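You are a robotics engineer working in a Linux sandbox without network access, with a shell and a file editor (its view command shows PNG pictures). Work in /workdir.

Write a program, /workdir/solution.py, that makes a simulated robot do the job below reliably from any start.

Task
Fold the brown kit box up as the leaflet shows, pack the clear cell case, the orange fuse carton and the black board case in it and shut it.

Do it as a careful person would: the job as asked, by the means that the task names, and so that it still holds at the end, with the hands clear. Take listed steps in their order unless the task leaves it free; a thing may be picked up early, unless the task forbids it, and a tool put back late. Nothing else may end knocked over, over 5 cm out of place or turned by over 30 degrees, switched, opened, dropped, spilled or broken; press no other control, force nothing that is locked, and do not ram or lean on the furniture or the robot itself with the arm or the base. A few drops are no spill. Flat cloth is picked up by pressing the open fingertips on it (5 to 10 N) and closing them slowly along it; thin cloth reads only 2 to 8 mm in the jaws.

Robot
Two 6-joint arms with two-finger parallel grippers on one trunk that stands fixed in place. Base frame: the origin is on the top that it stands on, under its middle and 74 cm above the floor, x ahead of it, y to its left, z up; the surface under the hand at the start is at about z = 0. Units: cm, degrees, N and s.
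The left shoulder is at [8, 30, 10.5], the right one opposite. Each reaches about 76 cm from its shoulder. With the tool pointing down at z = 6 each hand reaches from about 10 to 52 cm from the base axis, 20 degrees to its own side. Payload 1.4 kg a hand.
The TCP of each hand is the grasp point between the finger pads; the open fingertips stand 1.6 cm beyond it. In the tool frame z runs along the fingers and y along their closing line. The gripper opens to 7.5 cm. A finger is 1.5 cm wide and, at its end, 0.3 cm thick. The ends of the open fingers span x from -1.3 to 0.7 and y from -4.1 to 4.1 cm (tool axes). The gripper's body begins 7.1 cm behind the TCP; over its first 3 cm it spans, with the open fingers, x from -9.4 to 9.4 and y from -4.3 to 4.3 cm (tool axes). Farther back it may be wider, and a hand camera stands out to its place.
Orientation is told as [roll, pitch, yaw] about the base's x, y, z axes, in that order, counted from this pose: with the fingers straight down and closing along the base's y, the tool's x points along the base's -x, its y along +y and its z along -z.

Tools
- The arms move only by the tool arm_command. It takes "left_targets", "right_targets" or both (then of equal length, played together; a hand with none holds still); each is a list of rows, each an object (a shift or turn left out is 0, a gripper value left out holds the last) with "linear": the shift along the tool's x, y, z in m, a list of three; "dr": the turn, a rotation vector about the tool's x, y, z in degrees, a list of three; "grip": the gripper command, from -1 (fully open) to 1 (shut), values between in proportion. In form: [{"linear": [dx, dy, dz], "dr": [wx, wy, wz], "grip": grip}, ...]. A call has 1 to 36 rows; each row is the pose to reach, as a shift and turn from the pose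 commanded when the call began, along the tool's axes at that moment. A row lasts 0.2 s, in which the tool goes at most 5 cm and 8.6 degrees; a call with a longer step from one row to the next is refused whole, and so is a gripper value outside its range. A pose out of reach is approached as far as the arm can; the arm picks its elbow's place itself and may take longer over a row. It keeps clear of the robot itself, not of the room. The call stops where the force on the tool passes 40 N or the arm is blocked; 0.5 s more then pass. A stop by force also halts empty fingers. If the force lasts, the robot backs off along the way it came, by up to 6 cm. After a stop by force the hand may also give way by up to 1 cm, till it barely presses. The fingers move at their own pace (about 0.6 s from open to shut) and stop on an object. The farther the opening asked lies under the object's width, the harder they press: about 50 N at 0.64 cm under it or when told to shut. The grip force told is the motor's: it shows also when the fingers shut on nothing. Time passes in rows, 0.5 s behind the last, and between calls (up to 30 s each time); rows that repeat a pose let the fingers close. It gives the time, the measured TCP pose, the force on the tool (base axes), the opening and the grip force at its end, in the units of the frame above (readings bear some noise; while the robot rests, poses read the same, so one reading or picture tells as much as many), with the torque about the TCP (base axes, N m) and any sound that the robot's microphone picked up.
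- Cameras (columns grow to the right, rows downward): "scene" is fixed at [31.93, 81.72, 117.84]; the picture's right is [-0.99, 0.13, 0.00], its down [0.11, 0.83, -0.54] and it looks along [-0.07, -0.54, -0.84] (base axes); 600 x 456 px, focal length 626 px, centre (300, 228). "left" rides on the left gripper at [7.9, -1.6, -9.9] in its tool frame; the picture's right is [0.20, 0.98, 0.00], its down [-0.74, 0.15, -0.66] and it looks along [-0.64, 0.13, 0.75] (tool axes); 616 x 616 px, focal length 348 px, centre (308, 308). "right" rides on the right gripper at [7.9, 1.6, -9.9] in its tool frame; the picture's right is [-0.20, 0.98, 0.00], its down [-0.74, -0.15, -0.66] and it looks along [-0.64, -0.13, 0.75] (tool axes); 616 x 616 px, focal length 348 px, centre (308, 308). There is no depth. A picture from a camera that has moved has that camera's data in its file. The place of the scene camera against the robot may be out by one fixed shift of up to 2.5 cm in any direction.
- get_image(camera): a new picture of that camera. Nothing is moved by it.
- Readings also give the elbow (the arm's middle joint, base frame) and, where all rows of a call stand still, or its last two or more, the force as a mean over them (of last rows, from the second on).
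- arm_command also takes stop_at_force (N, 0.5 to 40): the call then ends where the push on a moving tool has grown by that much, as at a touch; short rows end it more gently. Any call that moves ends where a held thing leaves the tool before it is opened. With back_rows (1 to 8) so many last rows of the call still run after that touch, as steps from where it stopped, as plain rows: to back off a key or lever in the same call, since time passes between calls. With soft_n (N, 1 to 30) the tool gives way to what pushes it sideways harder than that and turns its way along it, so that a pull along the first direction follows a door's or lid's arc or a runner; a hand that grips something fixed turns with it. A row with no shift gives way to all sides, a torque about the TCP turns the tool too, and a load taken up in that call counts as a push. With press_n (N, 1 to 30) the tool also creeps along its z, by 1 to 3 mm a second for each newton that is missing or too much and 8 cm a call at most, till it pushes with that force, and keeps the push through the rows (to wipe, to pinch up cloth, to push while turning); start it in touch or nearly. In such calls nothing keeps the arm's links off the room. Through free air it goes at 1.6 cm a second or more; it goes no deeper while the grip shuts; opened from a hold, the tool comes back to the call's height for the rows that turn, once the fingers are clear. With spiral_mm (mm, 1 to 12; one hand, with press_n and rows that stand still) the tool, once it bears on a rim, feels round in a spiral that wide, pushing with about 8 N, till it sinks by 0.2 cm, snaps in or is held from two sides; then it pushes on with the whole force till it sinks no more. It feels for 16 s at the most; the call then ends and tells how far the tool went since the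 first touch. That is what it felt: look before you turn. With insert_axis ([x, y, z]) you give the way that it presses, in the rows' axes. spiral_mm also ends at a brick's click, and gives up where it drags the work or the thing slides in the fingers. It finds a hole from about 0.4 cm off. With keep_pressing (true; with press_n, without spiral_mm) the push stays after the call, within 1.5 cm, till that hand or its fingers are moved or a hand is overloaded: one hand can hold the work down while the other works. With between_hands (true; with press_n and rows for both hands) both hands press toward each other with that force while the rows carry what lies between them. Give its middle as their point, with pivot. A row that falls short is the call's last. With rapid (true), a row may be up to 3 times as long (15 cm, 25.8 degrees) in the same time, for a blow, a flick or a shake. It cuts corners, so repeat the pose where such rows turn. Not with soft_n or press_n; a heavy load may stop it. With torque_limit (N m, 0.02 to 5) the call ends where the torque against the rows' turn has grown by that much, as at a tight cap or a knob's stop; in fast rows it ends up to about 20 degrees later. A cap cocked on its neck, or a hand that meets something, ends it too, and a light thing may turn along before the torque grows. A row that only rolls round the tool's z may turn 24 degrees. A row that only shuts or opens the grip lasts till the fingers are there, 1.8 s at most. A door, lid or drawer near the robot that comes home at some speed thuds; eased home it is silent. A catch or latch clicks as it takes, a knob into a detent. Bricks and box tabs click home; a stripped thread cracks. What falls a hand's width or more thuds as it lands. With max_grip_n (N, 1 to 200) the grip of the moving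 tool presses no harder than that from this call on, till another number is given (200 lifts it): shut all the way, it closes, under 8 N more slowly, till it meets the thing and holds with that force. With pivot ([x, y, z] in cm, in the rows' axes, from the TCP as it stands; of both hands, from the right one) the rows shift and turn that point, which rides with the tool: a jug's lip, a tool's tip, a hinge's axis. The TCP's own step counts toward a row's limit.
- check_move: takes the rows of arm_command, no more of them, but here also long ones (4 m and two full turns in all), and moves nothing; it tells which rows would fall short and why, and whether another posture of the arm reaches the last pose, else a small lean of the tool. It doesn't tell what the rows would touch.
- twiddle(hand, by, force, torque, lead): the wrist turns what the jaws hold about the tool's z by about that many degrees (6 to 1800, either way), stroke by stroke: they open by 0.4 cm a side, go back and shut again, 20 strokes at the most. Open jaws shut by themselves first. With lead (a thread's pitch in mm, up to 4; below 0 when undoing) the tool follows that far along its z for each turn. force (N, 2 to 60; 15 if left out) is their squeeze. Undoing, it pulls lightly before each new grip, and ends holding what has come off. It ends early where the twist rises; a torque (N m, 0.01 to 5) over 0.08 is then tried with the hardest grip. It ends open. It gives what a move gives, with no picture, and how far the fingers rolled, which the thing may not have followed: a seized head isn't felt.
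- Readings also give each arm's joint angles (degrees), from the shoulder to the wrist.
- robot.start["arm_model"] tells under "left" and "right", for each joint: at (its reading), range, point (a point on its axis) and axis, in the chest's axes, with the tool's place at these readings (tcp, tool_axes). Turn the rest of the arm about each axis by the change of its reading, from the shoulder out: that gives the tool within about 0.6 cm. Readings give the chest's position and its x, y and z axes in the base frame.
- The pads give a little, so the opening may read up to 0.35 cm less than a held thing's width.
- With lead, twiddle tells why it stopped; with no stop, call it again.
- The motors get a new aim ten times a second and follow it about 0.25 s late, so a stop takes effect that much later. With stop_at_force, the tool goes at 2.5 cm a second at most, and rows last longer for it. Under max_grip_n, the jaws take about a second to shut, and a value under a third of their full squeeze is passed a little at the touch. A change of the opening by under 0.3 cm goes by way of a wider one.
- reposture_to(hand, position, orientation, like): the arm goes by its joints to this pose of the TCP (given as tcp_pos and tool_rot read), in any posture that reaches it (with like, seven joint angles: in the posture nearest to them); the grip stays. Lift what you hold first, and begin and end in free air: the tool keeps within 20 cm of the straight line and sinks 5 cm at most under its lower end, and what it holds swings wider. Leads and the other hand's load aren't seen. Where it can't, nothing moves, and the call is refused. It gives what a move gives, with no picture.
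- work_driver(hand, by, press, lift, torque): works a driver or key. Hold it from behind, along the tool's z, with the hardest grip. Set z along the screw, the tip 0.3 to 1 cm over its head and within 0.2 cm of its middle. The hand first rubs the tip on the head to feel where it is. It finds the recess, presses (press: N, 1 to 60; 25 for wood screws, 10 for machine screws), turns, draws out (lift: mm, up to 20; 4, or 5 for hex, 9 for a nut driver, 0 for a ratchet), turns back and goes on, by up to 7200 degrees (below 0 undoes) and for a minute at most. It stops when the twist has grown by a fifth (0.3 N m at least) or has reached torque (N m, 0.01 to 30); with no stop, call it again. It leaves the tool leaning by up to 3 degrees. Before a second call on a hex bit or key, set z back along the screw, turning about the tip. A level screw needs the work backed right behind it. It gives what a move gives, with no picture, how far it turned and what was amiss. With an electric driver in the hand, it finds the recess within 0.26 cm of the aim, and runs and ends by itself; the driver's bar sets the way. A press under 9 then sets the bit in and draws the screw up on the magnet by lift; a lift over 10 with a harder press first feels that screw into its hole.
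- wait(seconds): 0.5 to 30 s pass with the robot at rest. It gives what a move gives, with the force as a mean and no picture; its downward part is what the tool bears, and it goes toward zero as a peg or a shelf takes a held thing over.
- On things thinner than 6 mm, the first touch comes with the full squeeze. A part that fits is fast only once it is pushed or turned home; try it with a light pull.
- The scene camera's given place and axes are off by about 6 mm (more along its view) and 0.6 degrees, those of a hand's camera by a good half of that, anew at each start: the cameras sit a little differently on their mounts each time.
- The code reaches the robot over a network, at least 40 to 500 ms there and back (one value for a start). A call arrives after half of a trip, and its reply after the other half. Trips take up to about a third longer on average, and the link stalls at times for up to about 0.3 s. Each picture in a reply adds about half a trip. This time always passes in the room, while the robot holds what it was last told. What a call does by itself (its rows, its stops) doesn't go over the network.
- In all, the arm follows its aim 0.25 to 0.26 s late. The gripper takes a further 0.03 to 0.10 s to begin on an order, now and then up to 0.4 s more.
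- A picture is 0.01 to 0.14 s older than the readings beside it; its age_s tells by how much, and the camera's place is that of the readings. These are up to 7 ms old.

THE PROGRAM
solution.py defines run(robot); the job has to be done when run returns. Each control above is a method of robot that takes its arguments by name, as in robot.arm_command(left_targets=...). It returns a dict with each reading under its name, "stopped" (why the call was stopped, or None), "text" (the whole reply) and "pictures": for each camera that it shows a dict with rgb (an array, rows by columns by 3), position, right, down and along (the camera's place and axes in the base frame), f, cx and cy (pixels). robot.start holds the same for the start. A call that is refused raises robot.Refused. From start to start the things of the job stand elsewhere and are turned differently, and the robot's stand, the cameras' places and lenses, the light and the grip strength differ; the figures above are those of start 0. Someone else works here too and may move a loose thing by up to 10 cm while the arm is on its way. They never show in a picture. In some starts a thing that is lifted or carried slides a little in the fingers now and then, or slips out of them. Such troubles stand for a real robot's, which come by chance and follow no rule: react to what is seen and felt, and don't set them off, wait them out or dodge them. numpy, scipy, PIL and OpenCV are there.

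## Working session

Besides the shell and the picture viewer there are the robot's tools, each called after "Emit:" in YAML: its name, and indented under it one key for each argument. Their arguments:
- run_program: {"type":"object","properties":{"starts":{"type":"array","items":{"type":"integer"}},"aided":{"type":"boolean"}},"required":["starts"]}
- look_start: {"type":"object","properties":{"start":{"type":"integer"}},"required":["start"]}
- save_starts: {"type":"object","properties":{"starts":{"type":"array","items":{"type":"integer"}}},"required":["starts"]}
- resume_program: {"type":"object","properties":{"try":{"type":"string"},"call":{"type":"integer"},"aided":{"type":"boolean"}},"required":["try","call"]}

Start 0 reads:
time_s: 0.0
left_tcp_pos: [39.78, 29.49, 12.56]
left_tool_rot: [-0.5, 0.5, 0.2]
left_ft_force: [0.3, -0.8, 1.0]
left_wrist_torque: [0.03, 0.01, 0.0]
left_gripper_width: 7.5
left_gripper_force: 0.0
left_joint angles: [0.5, 25.3, 0.0, 73.6, 81.7, 89.5, 0.8]
left_elbow: [19.62, 30.0, 34.3]
right_tcp_pos: [30.83, -29.48, 18.21]
right_tool_rot: [1.1, -29.2, -0.5]
right_ft_force: [-0.7, 0.8, 0.6]
right_wrist_torque: [0.03, -0.04, 0.0]
right_gripper_width: 7.51
right_gripper_force: 0.0
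right_joint angles: [0.7, -21.1, 0.0, 110.7, 61.3, 89.5, 1.0]
right_elbow: [-1.55, -30.02, 35.22]
chest position: [-0.0, -0.01, 10.52]
chest axes: [[1.0, 0.0, 0.0], [0.0, 1.0, 0.0], [0.0, 0.0, 1.0]]
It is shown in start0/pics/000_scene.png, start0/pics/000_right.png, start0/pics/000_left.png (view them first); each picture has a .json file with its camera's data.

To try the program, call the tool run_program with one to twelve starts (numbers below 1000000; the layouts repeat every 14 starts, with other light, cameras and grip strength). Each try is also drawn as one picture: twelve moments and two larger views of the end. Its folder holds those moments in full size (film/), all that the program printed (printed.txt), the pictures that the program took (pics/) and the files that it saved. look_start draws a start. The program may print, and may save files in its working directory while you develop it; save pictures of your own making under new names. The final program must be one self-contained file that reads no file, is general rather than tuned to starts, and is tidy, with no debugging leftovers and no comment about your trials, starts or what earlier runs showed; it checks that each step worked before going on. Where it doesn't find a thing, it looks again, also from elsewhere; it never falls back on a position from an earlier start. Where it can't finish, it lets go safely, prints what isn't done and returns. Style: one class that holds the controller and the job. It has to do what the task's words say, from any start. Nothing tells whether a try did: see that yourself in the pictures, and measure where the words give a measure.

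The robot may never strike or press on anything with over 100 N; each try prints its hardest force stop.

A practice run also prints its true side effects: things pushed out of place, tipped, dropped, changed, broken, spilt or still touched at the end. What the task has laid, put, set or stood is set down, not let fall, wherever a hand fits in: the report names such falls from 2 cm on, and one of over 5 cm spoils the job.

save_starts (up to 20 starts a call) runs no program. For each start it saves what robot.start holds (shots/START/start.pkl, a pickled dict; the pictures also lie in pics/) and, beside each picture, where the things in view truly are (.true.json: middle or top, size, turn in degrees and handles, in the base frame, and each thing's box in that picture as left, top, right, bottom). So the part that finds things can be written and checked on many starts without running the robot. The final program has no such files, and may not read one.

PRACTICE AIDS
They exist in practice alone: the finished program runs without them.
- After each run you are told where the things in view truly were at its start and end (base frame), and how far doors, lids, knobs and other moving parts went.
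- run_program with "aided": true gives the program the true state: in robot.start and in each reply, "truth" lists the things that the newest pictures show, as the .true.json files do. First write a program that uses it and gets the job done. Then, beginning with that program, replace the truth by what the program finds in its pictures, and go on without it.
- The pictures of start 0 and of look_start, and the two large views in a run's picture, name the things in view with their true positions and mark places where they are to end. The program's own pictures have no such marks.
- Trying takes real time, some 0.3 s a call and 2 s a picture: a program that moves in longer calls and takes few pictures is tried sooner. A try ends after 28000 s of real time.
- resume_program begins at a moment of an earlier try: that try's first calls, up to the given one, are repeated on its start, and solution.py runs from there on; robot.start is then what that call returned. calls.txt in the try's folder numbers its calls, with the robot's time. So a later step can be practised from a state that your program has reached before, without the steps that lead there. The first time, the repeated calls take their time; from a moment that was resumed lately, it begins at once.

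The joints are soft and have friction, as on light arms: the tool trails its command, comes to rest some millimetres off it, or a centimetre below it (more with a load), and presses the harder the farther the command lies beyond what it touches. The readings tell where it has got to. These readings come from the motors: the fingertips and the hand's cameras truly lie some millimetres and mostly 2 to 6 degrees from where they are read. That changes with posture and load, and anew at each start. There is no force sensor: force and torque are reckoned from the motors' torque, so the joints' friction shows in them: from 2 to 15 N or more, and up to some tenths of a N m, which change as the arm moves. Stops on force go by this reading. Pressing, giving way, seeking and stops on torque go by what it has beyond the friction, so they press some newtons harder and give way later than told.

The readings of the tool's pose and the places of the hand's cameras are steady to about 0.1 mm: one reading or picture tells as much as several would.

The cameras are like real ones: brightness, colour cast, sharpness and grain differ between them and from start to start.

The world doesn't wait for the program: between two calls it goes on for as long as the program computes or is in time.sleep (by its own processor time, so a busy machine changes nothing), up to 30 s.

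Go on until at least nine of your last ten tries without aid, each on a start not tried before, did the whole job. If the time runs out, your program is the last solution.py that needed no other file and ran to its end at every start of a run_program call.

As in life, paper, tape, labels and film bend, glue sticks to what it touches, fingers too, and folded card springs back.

```bash
cd /workdir; ls -laR . | head -50; nproc; free -g; python3 -c "import numpy, scipy, cv2, PIL; print(numpy.__version__, scipy.__version__, cv2.__version__, PIL.__version__)"; python3 --version
```

```text
.:
total 16
drwxr-xr-x  4 agent agent 4096 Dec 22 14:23 .
drwxr-xr-x 22 root  root  4096 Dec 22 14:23 ..
drwxr-xr-x  2 agent agent 4096 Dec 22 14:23 pics
drwxr-xr-x  3 agent agent 4096 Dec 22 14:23 start0

./pics:
total 8
drwxr-xr-x 2 agent agent 4096 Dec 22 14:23 .
drwxr-xr-x 4 agent agent 4096 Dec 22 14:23 ..

./start0:
total 12
drwxr-xr-x 3 agent agent 4096 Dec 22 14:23 .
drwxr-xr-x 4 agent agent 4096 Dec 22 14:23 ..
drwxr-xr-x 2 agent agent 4096 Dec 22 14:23 pics

./start0/pics:
total 1192
drwxr-xr-x 2 agent agent   4096 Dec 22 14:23 .
drwxr-xr-x 3 agent agent   4096 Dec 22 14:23 ..
-rw-r--r-- 1 agent agent    196 Jan  1  1970 000_left.json
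-rw-r--r-- 1 agent agent 419086 Jan  1  1970 000_left.png
-rw-r--r-- 1 agent agent    196 Jan  1  1970 000_right.json
-rw-r--r-- 1 agent agent 389946 Jan  1  1970 000_right.png
-rw-r--r-- 1 agent agent    194 Jan  1  1970 000_scene.json
-rw-r--r-- 1 agent agent 382981 Jan  1  1970 000_scene.png
2
               total        used        free      shared  buff/cache   available
Mem:               3           0           3           0           0           3
Swap:              0           0           0
2.3.5 1.16.1 4.12.0 12.3.0
Python 3.13.15
```

View /workdir/start0/pics/000_scene.png

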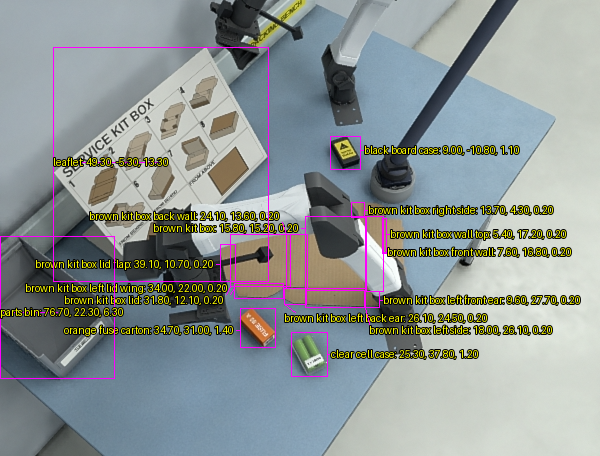

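View /workdir/start0/pics/000_right.png

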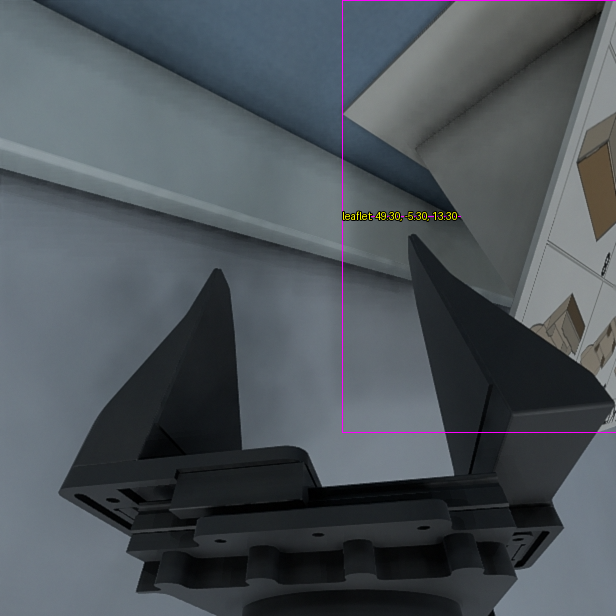

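View /workdir/start0/pics/000_left.png

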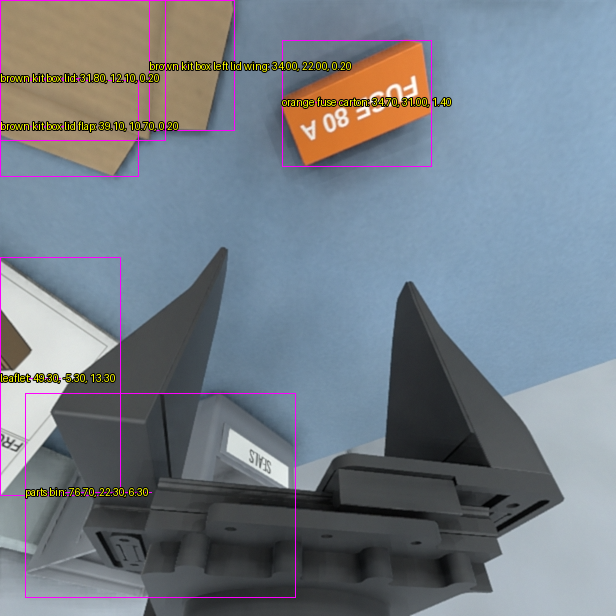

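Emit:
save_starts:
  starts: [0,1,2,3,4,5,6,7,8,9,10,11,12,13]

```text
shots/0: start.pkl, pics/000_scene.true.json, pics/000_right.true.json, pics/000_left.true.json
shots/1: start.pkl, pics/000_scene.true.json, pics/000_right.true.json, pics/000_left.true.json
shots/2: start.pkl, pics/000_scene.true.json, pics/000_right.true.json, pics/000_left.true.json
shots/3: start.pkl, pics/000_scene.true.json, pics/000_right.true.json, pics/000_left.true.json
shots/4: start.pkl, pics/000_scene.true.json, pics/000_right.true.json, pics/000_left.true.json
shots/5: start.pkl, pics/000_scene.true.json, pics/000_right.true.json, pics/000_left.true.json
shots/6: start.pkl, pics/000_scene.true.json, pics/000_right.true.json, pics/000_left.true.json
shots/7: start.pkl, pics/000_scene.true.json, pics/000_right.true.json, pics/000_left.true.json
shots/8: start.pkl, pics/000_scene.true.json, pics/000_right.true.json, pics/000_left.true.json
shots/9: start.pkl, pics/000_scene.true.json, pics/000_right.true.json, pics/000_left.true.json
shots/10: start.pkl, pics/000_scene.true.json, pics/000_right.true.json, pics/000_left.true.json
shots/11: start.pkl, pics/000_scene.true.json, pics/000_right.true.json, pics/000_left.true.json
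shots/12: start.pkl, pics/000_scene.true.json, pics/000_right.true.json, pics/000_left.true.json
shots/13: start.pkl, pics/000_scene.true.json, pics/000_right.true.json, pics/000_left.true.json
```

```bash
cd /workdir; cat start0/pics/*.json; ls -R . | head -120
```

```text
{"position": [31.95, 27.85, 22.48], "right": [-0.2066, 0.9784, -0.0056], "down": [0.7442, 0.1608, 0.6483], "along": [0.6353, 0.1297, -0.7613], "f": 347.8, "cx": 308.0, "cy": 308.0, "age_s": 0.099}{"position": [19.06, -27.91, 23.1], "right": [0.1768, 0.9774, 0.1153], "down": [0.3246, -0.1685, 0.9307], "along": [0.9292, -0.1271, -0.3472], "f": 347.8, "cx": 308.0, "cy": 308.0, "age_s": 0.099}{"position": [31.93, 81.72, 117.84], "right": [-0.9911, 0.1334, 0.0], "down": [0.1122, 0.8335, -0.541], "along": [-0.0722, -0.5361, -0.841], "f": 626.4, "cx": 300.0, "cy": 228.0, "age_s": 0.091}.:
pics
shots
start0

./pics:

./shots:
0
1
10
11
12
13
2
3
4
5
6
7
8
9

./shots/0:
pics
start.pkl

./shots/0/pics:
000_left.json
000_left.png
000_left.true.json
000_right.json
000_right.png
000_right.true.json
000_scene.json
000_scene.png
000_scene.true.json

./shots/1:
pics
start.pkl

./shots/1/pics:
000_left.json
000_left.png
000_left.true.json
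000_right.json
000_right.png
000_right.true.json
000_scene.json
000_scene.png
000_scene.true.json

./shots/10:
pics
start.pkl

./shots/10/pics:
000_left.json
000_left.png
000_left.true.json
000_right.json
000_right.png
000_right.true.json
000_scene.json
000_scene.png
000_scene.true.json

./shots/11:
pics
start.pkl

./shots/11/pics:
000_left.json
000_left.png
000_left.true.json
000_right.json
000_right.png
000_right.true.json
000_scene.json
000_scene.png
000_scene.true.json

./shots/12:
pics
start.pkl

./shots/12/pics:
000_left.json
000_left.png
000_left.true.json
000_right.json
000_right.png
000_right.true.json
000_scene.json
000_scene.png
000_scene.true.json

./shots/13:
pics
start.pkl

./shots/13/pics:
000_left.json
000_left.png
000_left.true.json
000_right.json
000_right.png
000_right.true.json
000_scene.json
000_scene.png
000_scene.true.json

./shots/2:
pics
start.pkl

./shots/2/pics:
000_left.json
000_left.png
```

```bash
cd /workdir; python3 -c "
import json,pickle
d=json.load(open('shots/0/pics/000_scene.true.json'))
print(json.dumps(d,indent=0)[:100])
for t in (d if isinstance(d,list) else d.get('things',d)): print(t)
s=pickle.load(open('shots/0/start.pkl','rb'))
for k,v in s.items():
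    if k!='pictures': print(k,':',v)
print({k:{kk:(vv if kk!='rgb' else vv.shape) for kk,vv in v.items()} for k,v in s['pictures'].items()})
"
python3 -c "
from PIL import Image
W=Image.new('RGB',(600*3,456*3))
for j in range(2):
  W=Image.new('RGB',(600*3,456*3))
  for i in range(7):
    W.paste(Image.open(f'/workdir/shots/{i+7*j}/pics/000_scene.png'),(600*(i%3),456*(i//3)))
  W.save(f'/workdir/pics/all{j}.png')
"
```

```text
{
"time_s": 0.0,
"things": [
{
"name": "brown kit box",
"centre": [
15.8,
15.2,
0.2
],
"size": [
18.
{'name': 'brown kit box', 'centre': [15.8, 15.2, 0.2], 'size': [18.3, 12.8, 0.3], 'yaw': -101.0, 'tilt': 0, 'foot_top_z': [0.0, 0.3], 'box': [305, 216, 366, 290]}
{'name': 'clear cell case', 'centre': [25.3, 37.8, 1.2], 'size': [4.4, 7.4, 2.3], 'yaw': -162.0, 'tilt': 0, 'foot_top_z': [0.0, 2.3], 'box': [291, 332, 327, 376]}
{'name': 'orange fuse carton', 'centre': [34.7, 31.0, 1.4], 'size': [3.2, 7.2, 2.8], 'yaw': -146.0, 'tilt': 0, 'foot_top_z': [0.0, 2.8], 'box': [240, 308, 275, 347]}
{'name': 'black board case', 'centre': [9.0, -10.8, 1.1], 'size': [4.5, 7.7, 2.2], 'yaw': -166.0, 'tilt': 0, 'foot_top_z': [0.0, 2.2], 'box': [330, 136, 360, 169]}
{'name': 'brown kit box left lid wing', 'centre': [34.0, 22.0, 0.2], 'handles': [[34.9, 22.7, 0.2]], 'moves': 'turns', 'axis': [0.98, -0.19, 0.0], 'pivot': [33.4, 20.6, 0.2], 'now': 0.0, 'shut_open': [90.0, 0.0], 'box': [234, 283, 283, 298]}
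{'name': 'brown kit box left back ear', 'centre': [26.1, 24.5, 0.2], 'handles': [[27.5, 23.4, 0.2]], 'moves': 'turns', 'axis': [-0.19, -0.98, 0.0], 'pivot': [23.9, 25.0, 0.2], 'now': 0.0, 'shut_open': [90.0, 0.0], 'box': [284, 288, 306, 304]}
{'name': 'brown kit box lid flap', 'centre': [39.1, 10.7, 0.2], 'handles': [[39.8, 10.6, 0.2]], 'moves': 'turns', 'axis': [-0.19, -0.98, 0.0], 'pivot': [37.6, 11.0, 0.2], 'now': 0.0, 'shut_open': [90.0, 0.0], 'box': [220, 244, 235, 281]}
{'name': 'brown kit box lid', 'centre': [31.8, 12.1, 0.2], 'moves': 'turns', 'axis': [-0.19, -0.98, 0.0], 'pivot': [26.0, 13.2, 0.2], 'now': -0.0, 'shut_open': [90.0, 0.0], 'box': [230, 234, 290, 286]}
{'name': 'brown kit box left side', 'centre': [18.0, 26.1, 0.2], 'moves': 'turns', 'axis': [0.98, -0.19, 0.0], 'pivot': [17.6, 24.2, 0.2], 'now': 0.0, 'shut_open': [90.0, 0.0], 'box': [305, 288, 365, 307]}
{'name': 'brown kit box back wall', 'centre': [24.1, 13.6, 0.2], 'moves': 'turns', 'axis': [-0.19, -0.98, 0.0], 'pivot': [22.1, 14.0, 0.2], 'now': -0.0, 'shut_open': [90.0, 0.0], 'box': [286, 234, 307, 288]}
{'name': 'leaflet', 'centre': [49.3, -5.3, 13.3], 'size': [42.0, 19.3, 26.5], 'yaw': -136.0, 'tilt': 0, 'foot_top_z': [0.0, 26.5], 'box': [53, 47, 268, 281]}
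{'name': 'brown kit box left front ear', 'centre': [9.6, 27.7, 0.2], 'handles': [[7.7, 27.2, 0.2]], 'moves': 'turns', 'axis': [0.19, 0.98, 0.0], 'pivot': [12.0, 27.3, 0.2], 'now': 0.0, 'shut_open': [90.0, 0.0], 'box': [364, 291, 379, 307]}
{'name': 'brown kit box front wall', 'centre': [7.6, 16.8, 0.2], 'moves': 'turns', 'axis': [0.19, 0.98, 0.0], 'pivot': [9.6, 16.4, 0.2], 'now': -0.0, 'shut_open': [90.0, 0.0], 'box': [365, 216, 383, 291]}
{'name': 'brown kit box right side', 'centre': [13.7, 4.3, 0.2], 'moves': 'turns', 'axis': [-0.98, 0.19, 0.0], 'pivot': [14.1, 6.2, 0.2], 'now': 0.0, 'shut_open': [90.0, 0.0], 'box': [351, 202, 364, 217]}
{'name': 'brown kit box wall top', 'centre': [5.4, 17.2, 0.2], 'moves': 'turns', 'axis': [0.19, 0.98, 0.0], 'pivot': [5.7, 17.1, 0.2], 'now': -0.0, 'shut_open': [90.0, 0.0], 'box': [382, 218, 386, 253]}
{'name': 'parts bin', 'centre': [76.7, 22.3, 6.3], 'size': [15.0, 23.5, 12.5], 'yaw': -135.0, 'tilt': 0, 'foot_top_z': [0.0, 12.5], 'handles': [[68.6, 30.4, 6.5]], 'box': [0, 236, 114, 378]}
stopped : None
text : time_s: 0.0
left_tcp_pos: [39.78, 29.49, 12.56]
left_tool_rot: [-0.5, 0.5, 0.2]
left_ft_force: [0.3, -0.8, 1.0]
left_wrist_torque: [0.03, 0.01, 0.0]
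left_gripper_width: 7.5
left_gripper_force: 0.0
left_joint angles: [0.5, 25.3, 0.0, 73.6, 81.7, 89.5, 0.8]
left_elbow: [19.62, 30.0, 34.3]
right_tcp_pos: [30.83, -29.48, 18.21]
right_tool_rot: [1.1, -29.2, -0.5]
right_ft_force: [-0.7, 0.8, 0.6]
right_wrist_torque: [0.03, -0.04, 0.0]
right_gripper_width: 7.51
right_gripper_force: 0.0
right_joint angles: [0.7, -21.1, 0.0, 110.7, 61.3, 89.5, 1.0]
right_elbow: [-1.55, -30.02, 35.22]
chest position: [-0.0, -0.01, 10.52]
chest axes: [[1.0, 0.0, 0.0], [0.0, 1.0, 0.0], [0.0, 0.0, 1.0]]
time_s : 0.0
left_tcp_pos : [39.78, 29.49, 12.56]
left_tool_rot : [-0.5, 0.5, 0.2]
left_ft_force : [0.3, -0.8, 1.0]
left_wrist_torque : [0.03, 0.01, 0.0]
left_gripper_width : 7.5
left_gripper_force : 0.0
left_joint angles : [0.5, 25.3, 0.0, 73.6, 81.7, 89.5, 0.8]
left_elbow : [19.62, 30.0, 34.3]
right_tcp_pos : [30.83, -29.48, 18.21]
right_tool_rot : [1.1, -29.2, -0.5]
right_ft_force : [-0.7, 0.8, 0.6]
right_wrist_torque : [0.03, -0.04, 0.0]
right_gripper_width : 7.51
right_gripper_force : 0.0
right_joint angles : [0.7, -21.1, 0.0, 110.7, 61.3, 89.5, 1.0]
right_elbow : [-1.55, -30.02, 35.22]
chest position : [-0.0, -0.01, 10.52]
chest axes : [[1.0, 0.0, 0.0], [0.0, 1.0, 0.0], [0.0, 0.0, 1.0]]
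arm_model : {'left': {'at': [0.51, 25.26, 0.0, 73.6, 81.68, 89.51, 0.75], 'range': [[-148.0, 173.0], [-88.0, 118.0], [0.0, 0.0], [2.0, 175.0], [-88.0, 88.0], [2.0, 178.0], [-118.0, 118.0]], 'point': [[6.0, 30.0, -4.09], [8.0, 29.98, 0.0], [8.0, 29.98, 0.0], [19.27, 29.88, 23.88], [44.4, 29.66, 26.03], [48.28, 29.63, 18.6], [44.29, 29.63, 15.11]], 'axis': [[0.0, 0.0, -1.0], [0.0088, 1.0, 0.0], [0.0, 0.0, 0.0], [0.0088, 1.0, 0.0], [0.0088, 1.0, 0.0], [0.9999, -0.0088, -0.0093], [0.0094, 0.0084, 0.9999]], 'slides': [False, False, False, False, False, False, False], 'tcp': [39.77, 29.5, 2.05], 'tool_axes': [[-0.9999, -0.0043, 0.0094], [-0.0044, 1.0, -0.0084], [-0.0094, -0.0084, -0.9999]]}, 'right': {'at': [0.66, -21.11, 0.0, 110.65, 61.27, 89.47, 0.99], 'range': [[-148.0, 173.0], [-88.0, 118.0], [0.0, 0.0], [2.0, 175.0], [-88.0, 88.0], [2.0, 178.0], [-118.0, 118.0]], 'point': [[6.0, -30.0, -4.09], [8.0, -29.97, 0.0], [8.0, -29.97, 0.0], [-1.51, -30.08, 24.63], [22.94, -29.8, 30.83], [30.0, -29.72, 26.3], [28.27, -29.71, 21.29]], 'axis': [[0.0, 0.0, 1.0], [-0.0116, 0.9999, 0.0], [0.0, 0.0, 0.0], [-0.0116, 0.9999, 0.0], [-0.0116, 0.9999, 0.0], [-0.8729, -0.0101, -0.4878], [0.4876, 0.0148, -0.8729]], 'slides': [False, False, False, False, False, False, False], 'tcp': [30.82, -29.48, 7.71], 'tool_axes': [[-0.8731, 0.0071, -0.4876], [-0.001, 0.9999, 0.0164], [0.4876, 0.0148, -0.8729]]}}
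{'scene': {'position': array([ 31.93,  81.72, 117.84]), 'right': array([-0.9911,  0.1334,  0.    ]), 'down': array([ 0.1122,  0.8335, -0.541 ]), 'along': array([-0.0722, -0.5361, -0.841 ]), 'f': 626.4, 'cx': 300.0, 'cy': 228.0, 'age_s': 0.091, 'rgb': (456, 600, 3)}, 'right': {'position': array([ 19.06, -27.91,  23.1 ]), 'right': array([0.1768, 0.9774, 0.1153]), 'down': array([ 0.3246, -0.1685,  0.9307]), 'along': array([ 0.9292, -0.1271, -0.3472]), 'f': 347.8, 'cx': 308.0, 'cy': 308.0, 'age_s': 0.099, 'rgb': (616, 616, 3)}, 'left': {'position': array([31.95, 27.85, 22.48]), 'right': array([-0.2066,  0.9784, -0.0056]), 'down': array([0.7442, 0.1608, 0.6483]), 'along': array([ 0.6353,  0.1297, -0.7613]), 'f': 347.8, 'cx': 308.0, 'cy': 308.0, 'age_s': 0.099, 'rgb': (616, 616, 3)}}
```

View /workdir/pics/all0.png

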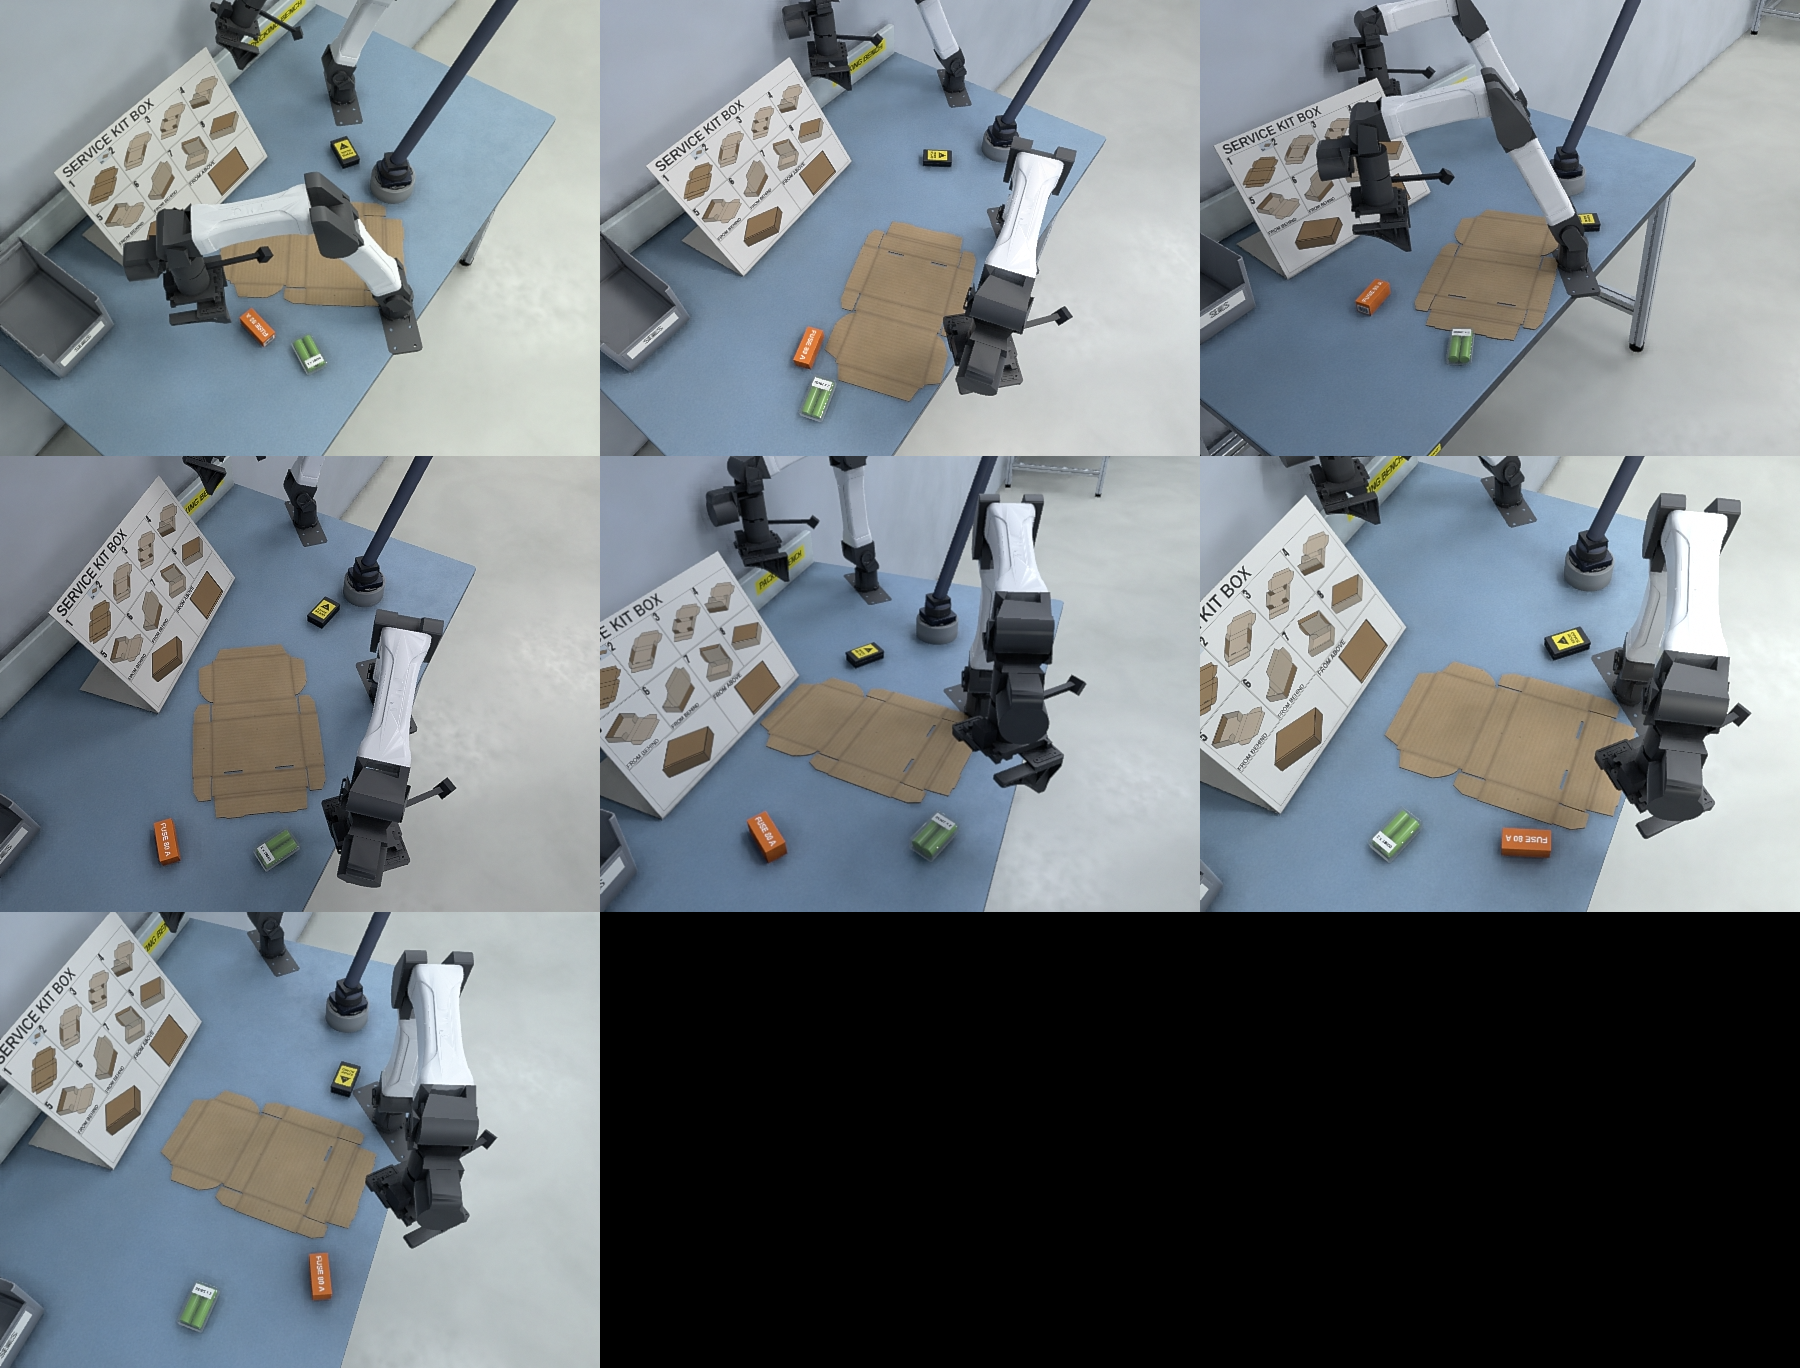

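View /workdir/pics/all1.png

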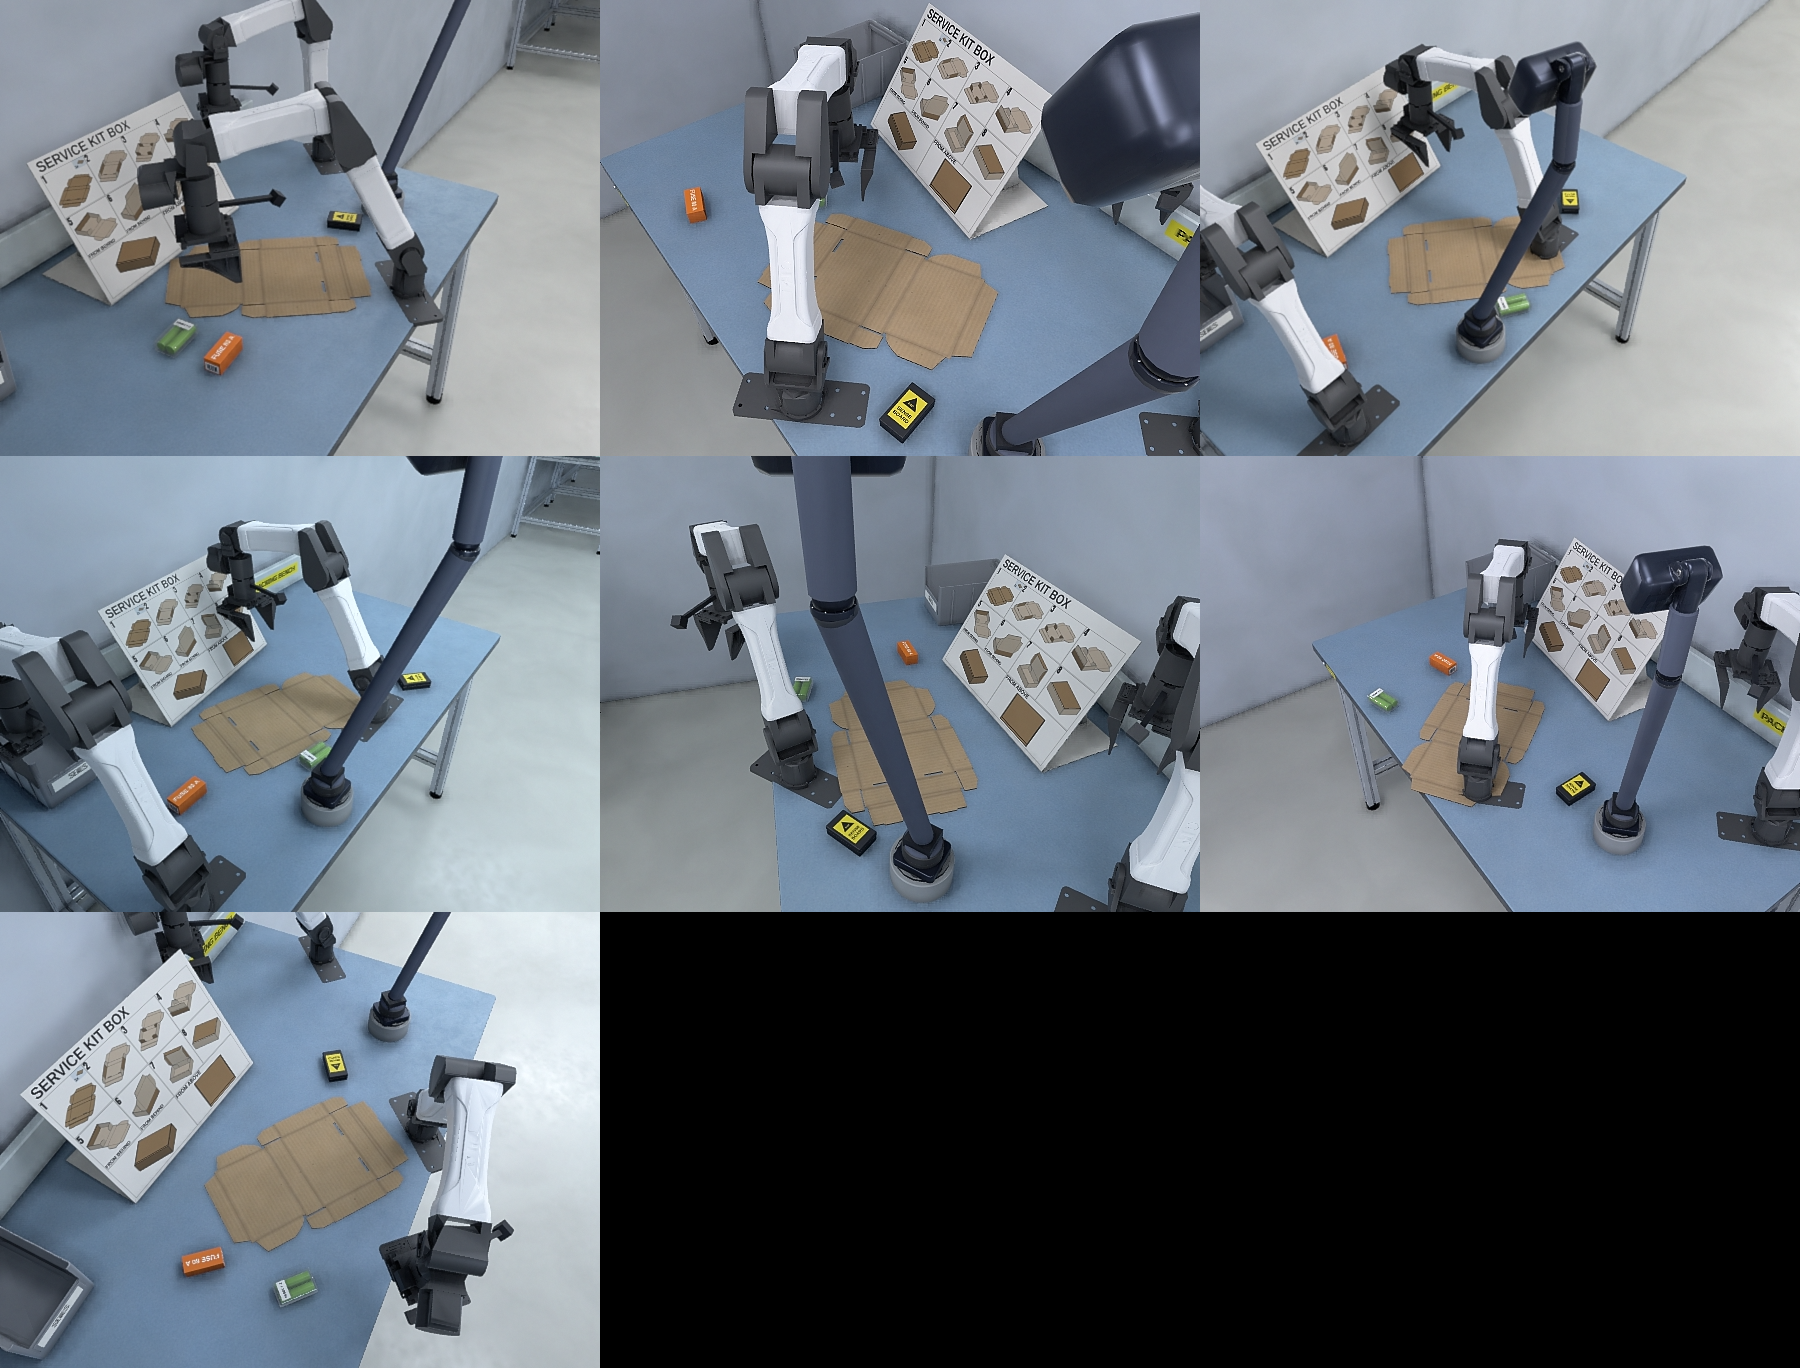

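```bash
cd /workdir; cat > tab.py <<'E'
import json,pickle,sys
import numpy as np
for i in map(int,sys.argv[1:]):
    T={}
    for c in ('scene','left','right'):
        d=json.load(open(f'shots/{i}/pics/000_{c}.true.json'))
        for t in d['things']: T[t['name']]=t
    s=pickle.load(open(f'shots/{i}/start.pkl','rb'))
    b=T['brown kit box']; l=T.get('brown kit box lid')
    u=np.array(l['centre'][:2])-np.array(b['centre'][:2])
    print(i,'box',b['centre'][:2],b['size'],b['yaw'],'lid dir',round(np.degrees(np.arctan2(u[1],u[0]))), 'L',s['left_tcp_pos'],s['left_tool_rot'],'R',s['right_tcp_pos'],s['right_tool_rot'])
    for n in T:
        if not n.startswith('brown'): print('     ',n,T[n]['centre'],T[n]['size'],T[n]['yaw'])
    print('     cam',s['pictures']['scene']['position'],s['pictures']['scene']['f'], s['pictures']['left']['f'], s['chest position'], s['arm_model']['left']['point'][0], s['arm_model']['right']['point'][0])
E
python3 tab.py 0 1 2 3 4 5 6 7 8 9 10 11 12 13
```

```text
0 box [15.8, 15.2] [18.3, 12.8, 0.3] -101.0 lid dir -11 L [39.78, 29.49, 12.56] [-0.5, 0.5, 0.2] R [30.83, -29.48, 18.21] [1.1, -29.2, -0.5]
      clear cell case [25.3, 37.8, 1.2] [4.4, 7.4, 2.3] -162.0
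      orange fuse carton [34.7, 31.0, 1.4] [3.2, 7.2, 2.8] -146.0
      black board case [9.0, -10.8, 1.1] [4.5, 7.7, 2.2] -166.0
      leaflet [49.3, -5.3, 13.3] [42.0, 19.3, 26.5] -136.0
      parts bin [76.7, 22.3, 6.3] [15.0, 23.5, 12.5] -135.0
     cam [ 31.93  81.72 117.84] 626.4 347.8 [-0.0, -0.01, 10.52] [6.0, 30.0, -4.09] [6.0, -30.0, -4.09]
1 box [31.5, 37.5] [18.3, 12.8, 0.3] -26.0 lid dir 64 L [18.89, 62.84, 10.64] [0.4, 0.2, 0.3] R [38.75, -22.05, 12.27] [0.4, 1.2, 0.1]
      clear cell case [52.5, 60.2, 1.2] [4.4, 7.4, 2.3] -26.0
      orange fuse carton [53.7, 50.4, 1.4] [3.2, 7.2, 2.8] -25.0
      black board case [17.9, 1.7, 1.1] [4.5, 7.7, 2.2] 77.0
     cam [42.56 91.38 86.26] 467.9 347.8 [0.01, -0.01, 10.5] [6.0, 30.0, -4.09] [6.0, -30.0, -4.09]
2 box [24.5, 33.3] [18.3, 12.8, 0.3] 157.0 lid dir -113 L [39.89, 29.53, 12.04] [-0.5, 0.3, 0.2] R [38.89, -22.0, 12.51] [0.5, 0.5, 0.2]
      clear cell case [32.3, 50.7, 1.2] [4.4, 7.4, 2.3] -12.0
      orange fuse carton [47.8, 35.0, 1.4] [3.2, 7.2, 2.8] 147.0
      black board case [0.5, 17.8, 1.1] [4.5, 7.7, 2.2] -95.0
      leaflet [55.9, 4.2, 13.3] [42.0, 19.3, 26.5] -139.0
     cam [ 37.69 129.1   84.15] 626.4 347.8 [-0.0, -0.02, 10.51] [6.0, 30.0, -4.09] [6.0, -30.0, -4.09]Traceback (most recent call last):
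  File "/workdir/tab.py", line 10, in <module>
    u=np.array(l['centre'][:2])-np.array(b['centre'][:2])
               ~^^^^^^^^^^
TypeError: 'NoneType' object is not subscriptable
```

```bash
cd /workdir; cat > tab.py <<'E'
import json,pickle,sys
import numpy as np
for i in map(int,sys.argv[1:]):
    T={}
    for c in ('scene','left','right'):
        d=json.load(open(f'shots/{i}/pics/000_{c}.true.json'))
        for t in d['things']: T[t['name']]=t
    s=pickle.load(open(f'shots/{i}/start.pkl','rb'))
    b=T['brown kit box']
    print(i,'box',b['centre'][:2],b['size'],b['yaw'],'lid dir',(b['yaw']+90+180)%360-180, 'L',s['left_tcp_pos'],s['left_tool_rot'],'R',s['right_tcp_pos'],s['right_tool_rot'])
    for n in T:
        if not n.startswith('brown'): print('     ',n,T[n]['centre'],T[n]['size'],T[n]['yaw'])
    print('     cam',s['pictures']['scene']['position'],s['pictures']['scene']['f'], s['pictures']['left']['f'])
E
python3 tab.py 3 4 5 6 7 8 9 10 11 12 13
```

```text
3 box [35.4, 33.8] [18.3, 12.8, 0.3] 170.0 lid dir -100.0 L [18.87, 62.85, 10.74] [0.4, 0.2, 0.2] R [30.87, -29.53, 18.23] [0.9, -29.3, -0.3]
      clear cell case [37.1, 55.7, 1.2] [4.4, 7.4, 2.3] 108.0
      orange fuse carton [55.7, 49.0, 1.4] [3.2, 7.2, 2.8] 1.0
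      black board case [11.8, 4.4, 1.1] [4.5, 7.7, 2.2] 128.0
      leaflet [49.4, -1.8, 13.3] [42.0, 19.3, 26.5] -125.0
     cam [41.13 85.27 94.32] 526.8 347.8
4 box [25.3, 29.6] [18.3, 12.8, 0.3] -141.0 lid dir -51.0 L [16.0, 54.26, 12.3] [0.9, 0.5, 0.5] R [29.9, -24.23, 12.65] [0.5, 0.6, 0.1]
      clear cell case [28.8, 53.1, 1.2] [4.4, 7.4, 2.3] -65.0
      orange fuse carton [52.2, 42.6, 1.4] [3.2, 7.2, 2.8] 10.0
      black board case [19.8, 2.6, 1.1] [4.5, 7.7, 2.2] 98.0
     cam [ 56.04 100.13  69.52] 552.4 347.8
5 box [26.1, 34.3] [18.3, 12.8, 0.3] -131.0 lid dir -41.0 L [16.05, 54.14, 12.94] [0.5, 0.2, 0.3] R [38.77, -22.08, 12.33] [0.3, 1.1, 0.0]
      clear cell case [52.6, 41.5, 1.2] [4.4, 7.4, 2.3] 121.0
      orange fuse carton [35.0, 49.9, 1.4] [3.2, 7.2, 2.8] -114.0
      black board case [12.5, 16.4, 1.1] [4.5, 7.7, 2.2] -89.0
      leaflet [61.0, 9.6, 13.3] [42.0, 19.3, 26.5] -133.0
     cam [50.37 80.74 85.38] 603.8 347.8
6 box [28.8, 31.4] [18.3, 12.8, 0.3] -137.0 lid dir -47.0 L [16.11, 54.12, 14.14] [0.4, 0.1, 0.5] R [30.95, -29.54, 18.19] [0.7, -29.7, -0.1]
      clear cell case [54.3, 50.1, 1.2] [4.4, 7.4, 2.3] -45.0
      orange fuse carton [33.9, 54.2, 1.4] [3.2, 7.2, 2.8] -21.0
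      black board case [9.5, 17.4, 1.1] [4.5, 7.7, 2.2] -45.0
      leaflet [53.1, -4.0, 13.3] [42.0, 19.3, 26.5] -133.0
     cam [50.55 81.38 90.57] 543.3 347.8
7 box [27.0, 19.9] [18.3, 12.8, 0.3] -98.0 lid dir -8.0 L [39.9, 29.49, 11.78] [-0.6, 0.1, 0.3] R [29.96, -24.2, 12.53] [0.5, 0.9, 0.1]
      clear cell case [51.6, 34.4, 1.2] [4.4, 7.4, 2.3] -41.0
      orange fuse carton [44.2, 40.7, 1.4] [3.2, 7.2, 2.8] 139.0
      black board case [10.9, 4.6, 1.1] [4.5, 7.7, 2.2] -116.0
     cam [ 51.23 119.79  76.76] 626.4 347.8
8 box [30.5, 26.4] [18.3, 12.8, 0.3] 162.0 lid dir -108.0 L [39.57, 29.49, 11.66] [-0.6, 0.9, 0.1] R [38.8, -21.99, 12.21] [0.3, 1.1, -0.9]
      clear cell case [50.1, 37.3, 1.2] [4.4, 7.4, 2.3] -80.0
      orange fuse carton [43.7, 60.5, 1.4] [3.2, 7.2, 2.8] 115.0
      black board case [5.1, 14.0, 1.1] [4.5, 7.7, 2.2] -124.0
     cam [-31.76  11.57  77.68] 552.0 347.8
9 box [20.9, -14.1] [18.3, 12.8, 0.3] 139.0 lid dir -131.0 L [39.86, 29.52, 12.61] [-0.5, 0.2, 0.2] R [39.42, -29.55, 12.66] [0.5, 1.8, -0.3]
      clear cell case [0.9, -11.5, 1.2] [4.4, 7.4, 2.3] 148.0
      orange fuse carton [20.2, 21.5, 1.4] [3.2, 7.2, 2.8] -114.0
      black board case [10.8, -47.2, 1.1] [4.5, 7.7, 2.2] 38.0
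      parts bin [53.5, 35.0, 6.3] [15.0, 23.5, 12.5] -90.0
      leaflet [54.7, -15.6, 13.3] [42.0, 19.3, 26.5] -85.0
     cam [-52.47  57.57 103.65] 626.4 347.8
10 box [25.0, -11.5] [18.3, 12.8, 0.3] 161.0 lid dir -109.0 L [39.63, 29.44, 10.91] [-0.6, 0.8, 0.0] R [39.86, -29.5, 12.09] [0.6, 0.9, -0.2]
      clear cell case [8.9, -9.4, 1.2] [4.4, 7.4, 2.3] 170.0
      orange fuse carton [22.7, 14.8, 1.4] [3.2, 7.2, 2.8] 180.0
      black board case [3.5, -47.0, 1.1] [4.5, 7.7, 2.2] -43.0
      parts bin [53.5, 25.0, 6.3] [15.0, 23.5, 12.5] -90.0
      leaflet [53.8, -17.4, 13.3] [42.0, 19.3, 26.5] -83.0
     cam [-31.1   52.51  72.24] 474.8 347.8
11 box [20.1, 15.5] [18.3, 12.8, 0.3] -46.0 lid dir 44.0 L [18.88, 62.91, 11.8] [0.6, 0.3, 0.4] R [29.85, -24.27, 12.59] [0.4, 1.0, 0.1]
      clear cell case [26.7, 46.5, 1.2] [4.4, 7.4, 2.3] 118.0
      orange fuse carton [52.5, 32.4, 1.4] [3.2, 7.2, 2.8] 139.0
      black board case [0.0, 13.4, 1.1] [4.5, 7.7, 2.2] -7.0
      leaflet [50.7, 1.1, 13.3] [42.0, 19.3, 26.5] -126.0
     cam [-38.77 -17.32  68.94] 480.8 347.8
12 box [27.1, 33.3] [18.3, 12.8, 0.3] 81.0 lid dir 171.0 L [39.82, 29.43, 12.59] [-0.7, 0.5, 0.2] R [29.86, -24.25, 12.71] [0.5, 0.6, -0.3]
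      clear cell case [28.7, 59.2, 1.2] [4.4, 7.4, 2.3] 152.0
      orange fuse carton [45.4, 48.1, 1.4] [3.2, 7.2, 2.8] -30.0
      black board case [9.2, 9.3, 1.1] [4.5, 7.7, 2.2] -133.0
      leaflet [54.7, 8.8, 13.3] [42.0, 19.3, 26.5] -142.0
     cam [-75.97  10.19 100.86] 602.5 347.8
13 box [27.9, 29.6] [18.3, 12.8, 0.3] -81.0 lid dir 9.0 L [18.96, 62.66, 9.13] [-0.1, -0.2, 0.1] R [38.74, -22.02, 12.26] [0.4, 1.4, 0.2]
      clear cell case [43.5, 52.8, 1.2] [4.4, 7.4, 2.3] 92.0
      orange fuse carton [57.9, 42.7, 1.4] [3.2, 7.2, 2.8] -95.0
      black board case [17.4, 7.7, 1.1] [4.5, 7.7, 2.2] -9.0
      leaflet [57.4, 5.5, 13.3] [42.0, 19.3, 26.5] -141.0
     cam [51.56 76.32 91.85] 502.2 347.8
```

```bash
cd /workdir; cat > solution.py <<'E'
import numpy as np, pickle, time, sys, os
from scipy.spatial.transform import Rotation as Rot
R0=np.diag([-1.,1,-1])
def rpy(r): return Rot.from_euler('xyz',r,degrees=True).as_matrix()@R0
def run(robot):
    print(sys.version, os.getcwd(), os.listdir('.'))
    print([a for a in dir(robot) if not a.startswith('_')])
    s=robot.start
    for t in s.get('truth',[]): print(t)
    cmd={h:(np.array(s[h+'_tcp_pos']),rpy(s[h+'_tool_rot'])) for h in ('left','right')}
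    def go(h,p,r,g=None):
        p0,Ra=cmd[h]; p=np.array(p,float); Rb=rpy(r)
        rv=Rot.from_matrix(Ra.T@Rb).as_rotvec(degrees=True)
        d=Ra.T@(p-p0)
        n=int(max(np.linalg.norm(d)/3,np.linalg.norm(rv)/7))+1
        rows=[dict(linear=list(d*(i+1)/n/100),dr=list(rv*(i+1)/n)) for i in range(n)]
        if g is not None:
            for r_ in rows: r_['grip']=g
        print('check',robot.check_move(**{h+'_targets':rows}))
        t=time.time()
        o=robot.arm_command(**{h+'_targets':rows})
        cmd[h]=(p,Rb)
        print('GO',h,p,r,time.time()-t); print(o['text']); print(list(o.keys()), list(o['pictures']))
        return o
    go('left',[35,25,25],[0,0,0])
    go('left',[33,15,22],[0,-35,-46])
    robot.get_image(camera='left')
    go('left',[38,8,24],[0,-30,-46])
    robot.get_image(camera='left')
    go('left',[25,18,25],[0,25,-46])
    robot.get_image(camera='left')
    go('left',[25,45,25],[0,25,40])
    o=robot.get_image(camera='scene')
    print(o['text'])
    for t in o.get('truth',[]): print(t)
E
```

```text
(no output)
```

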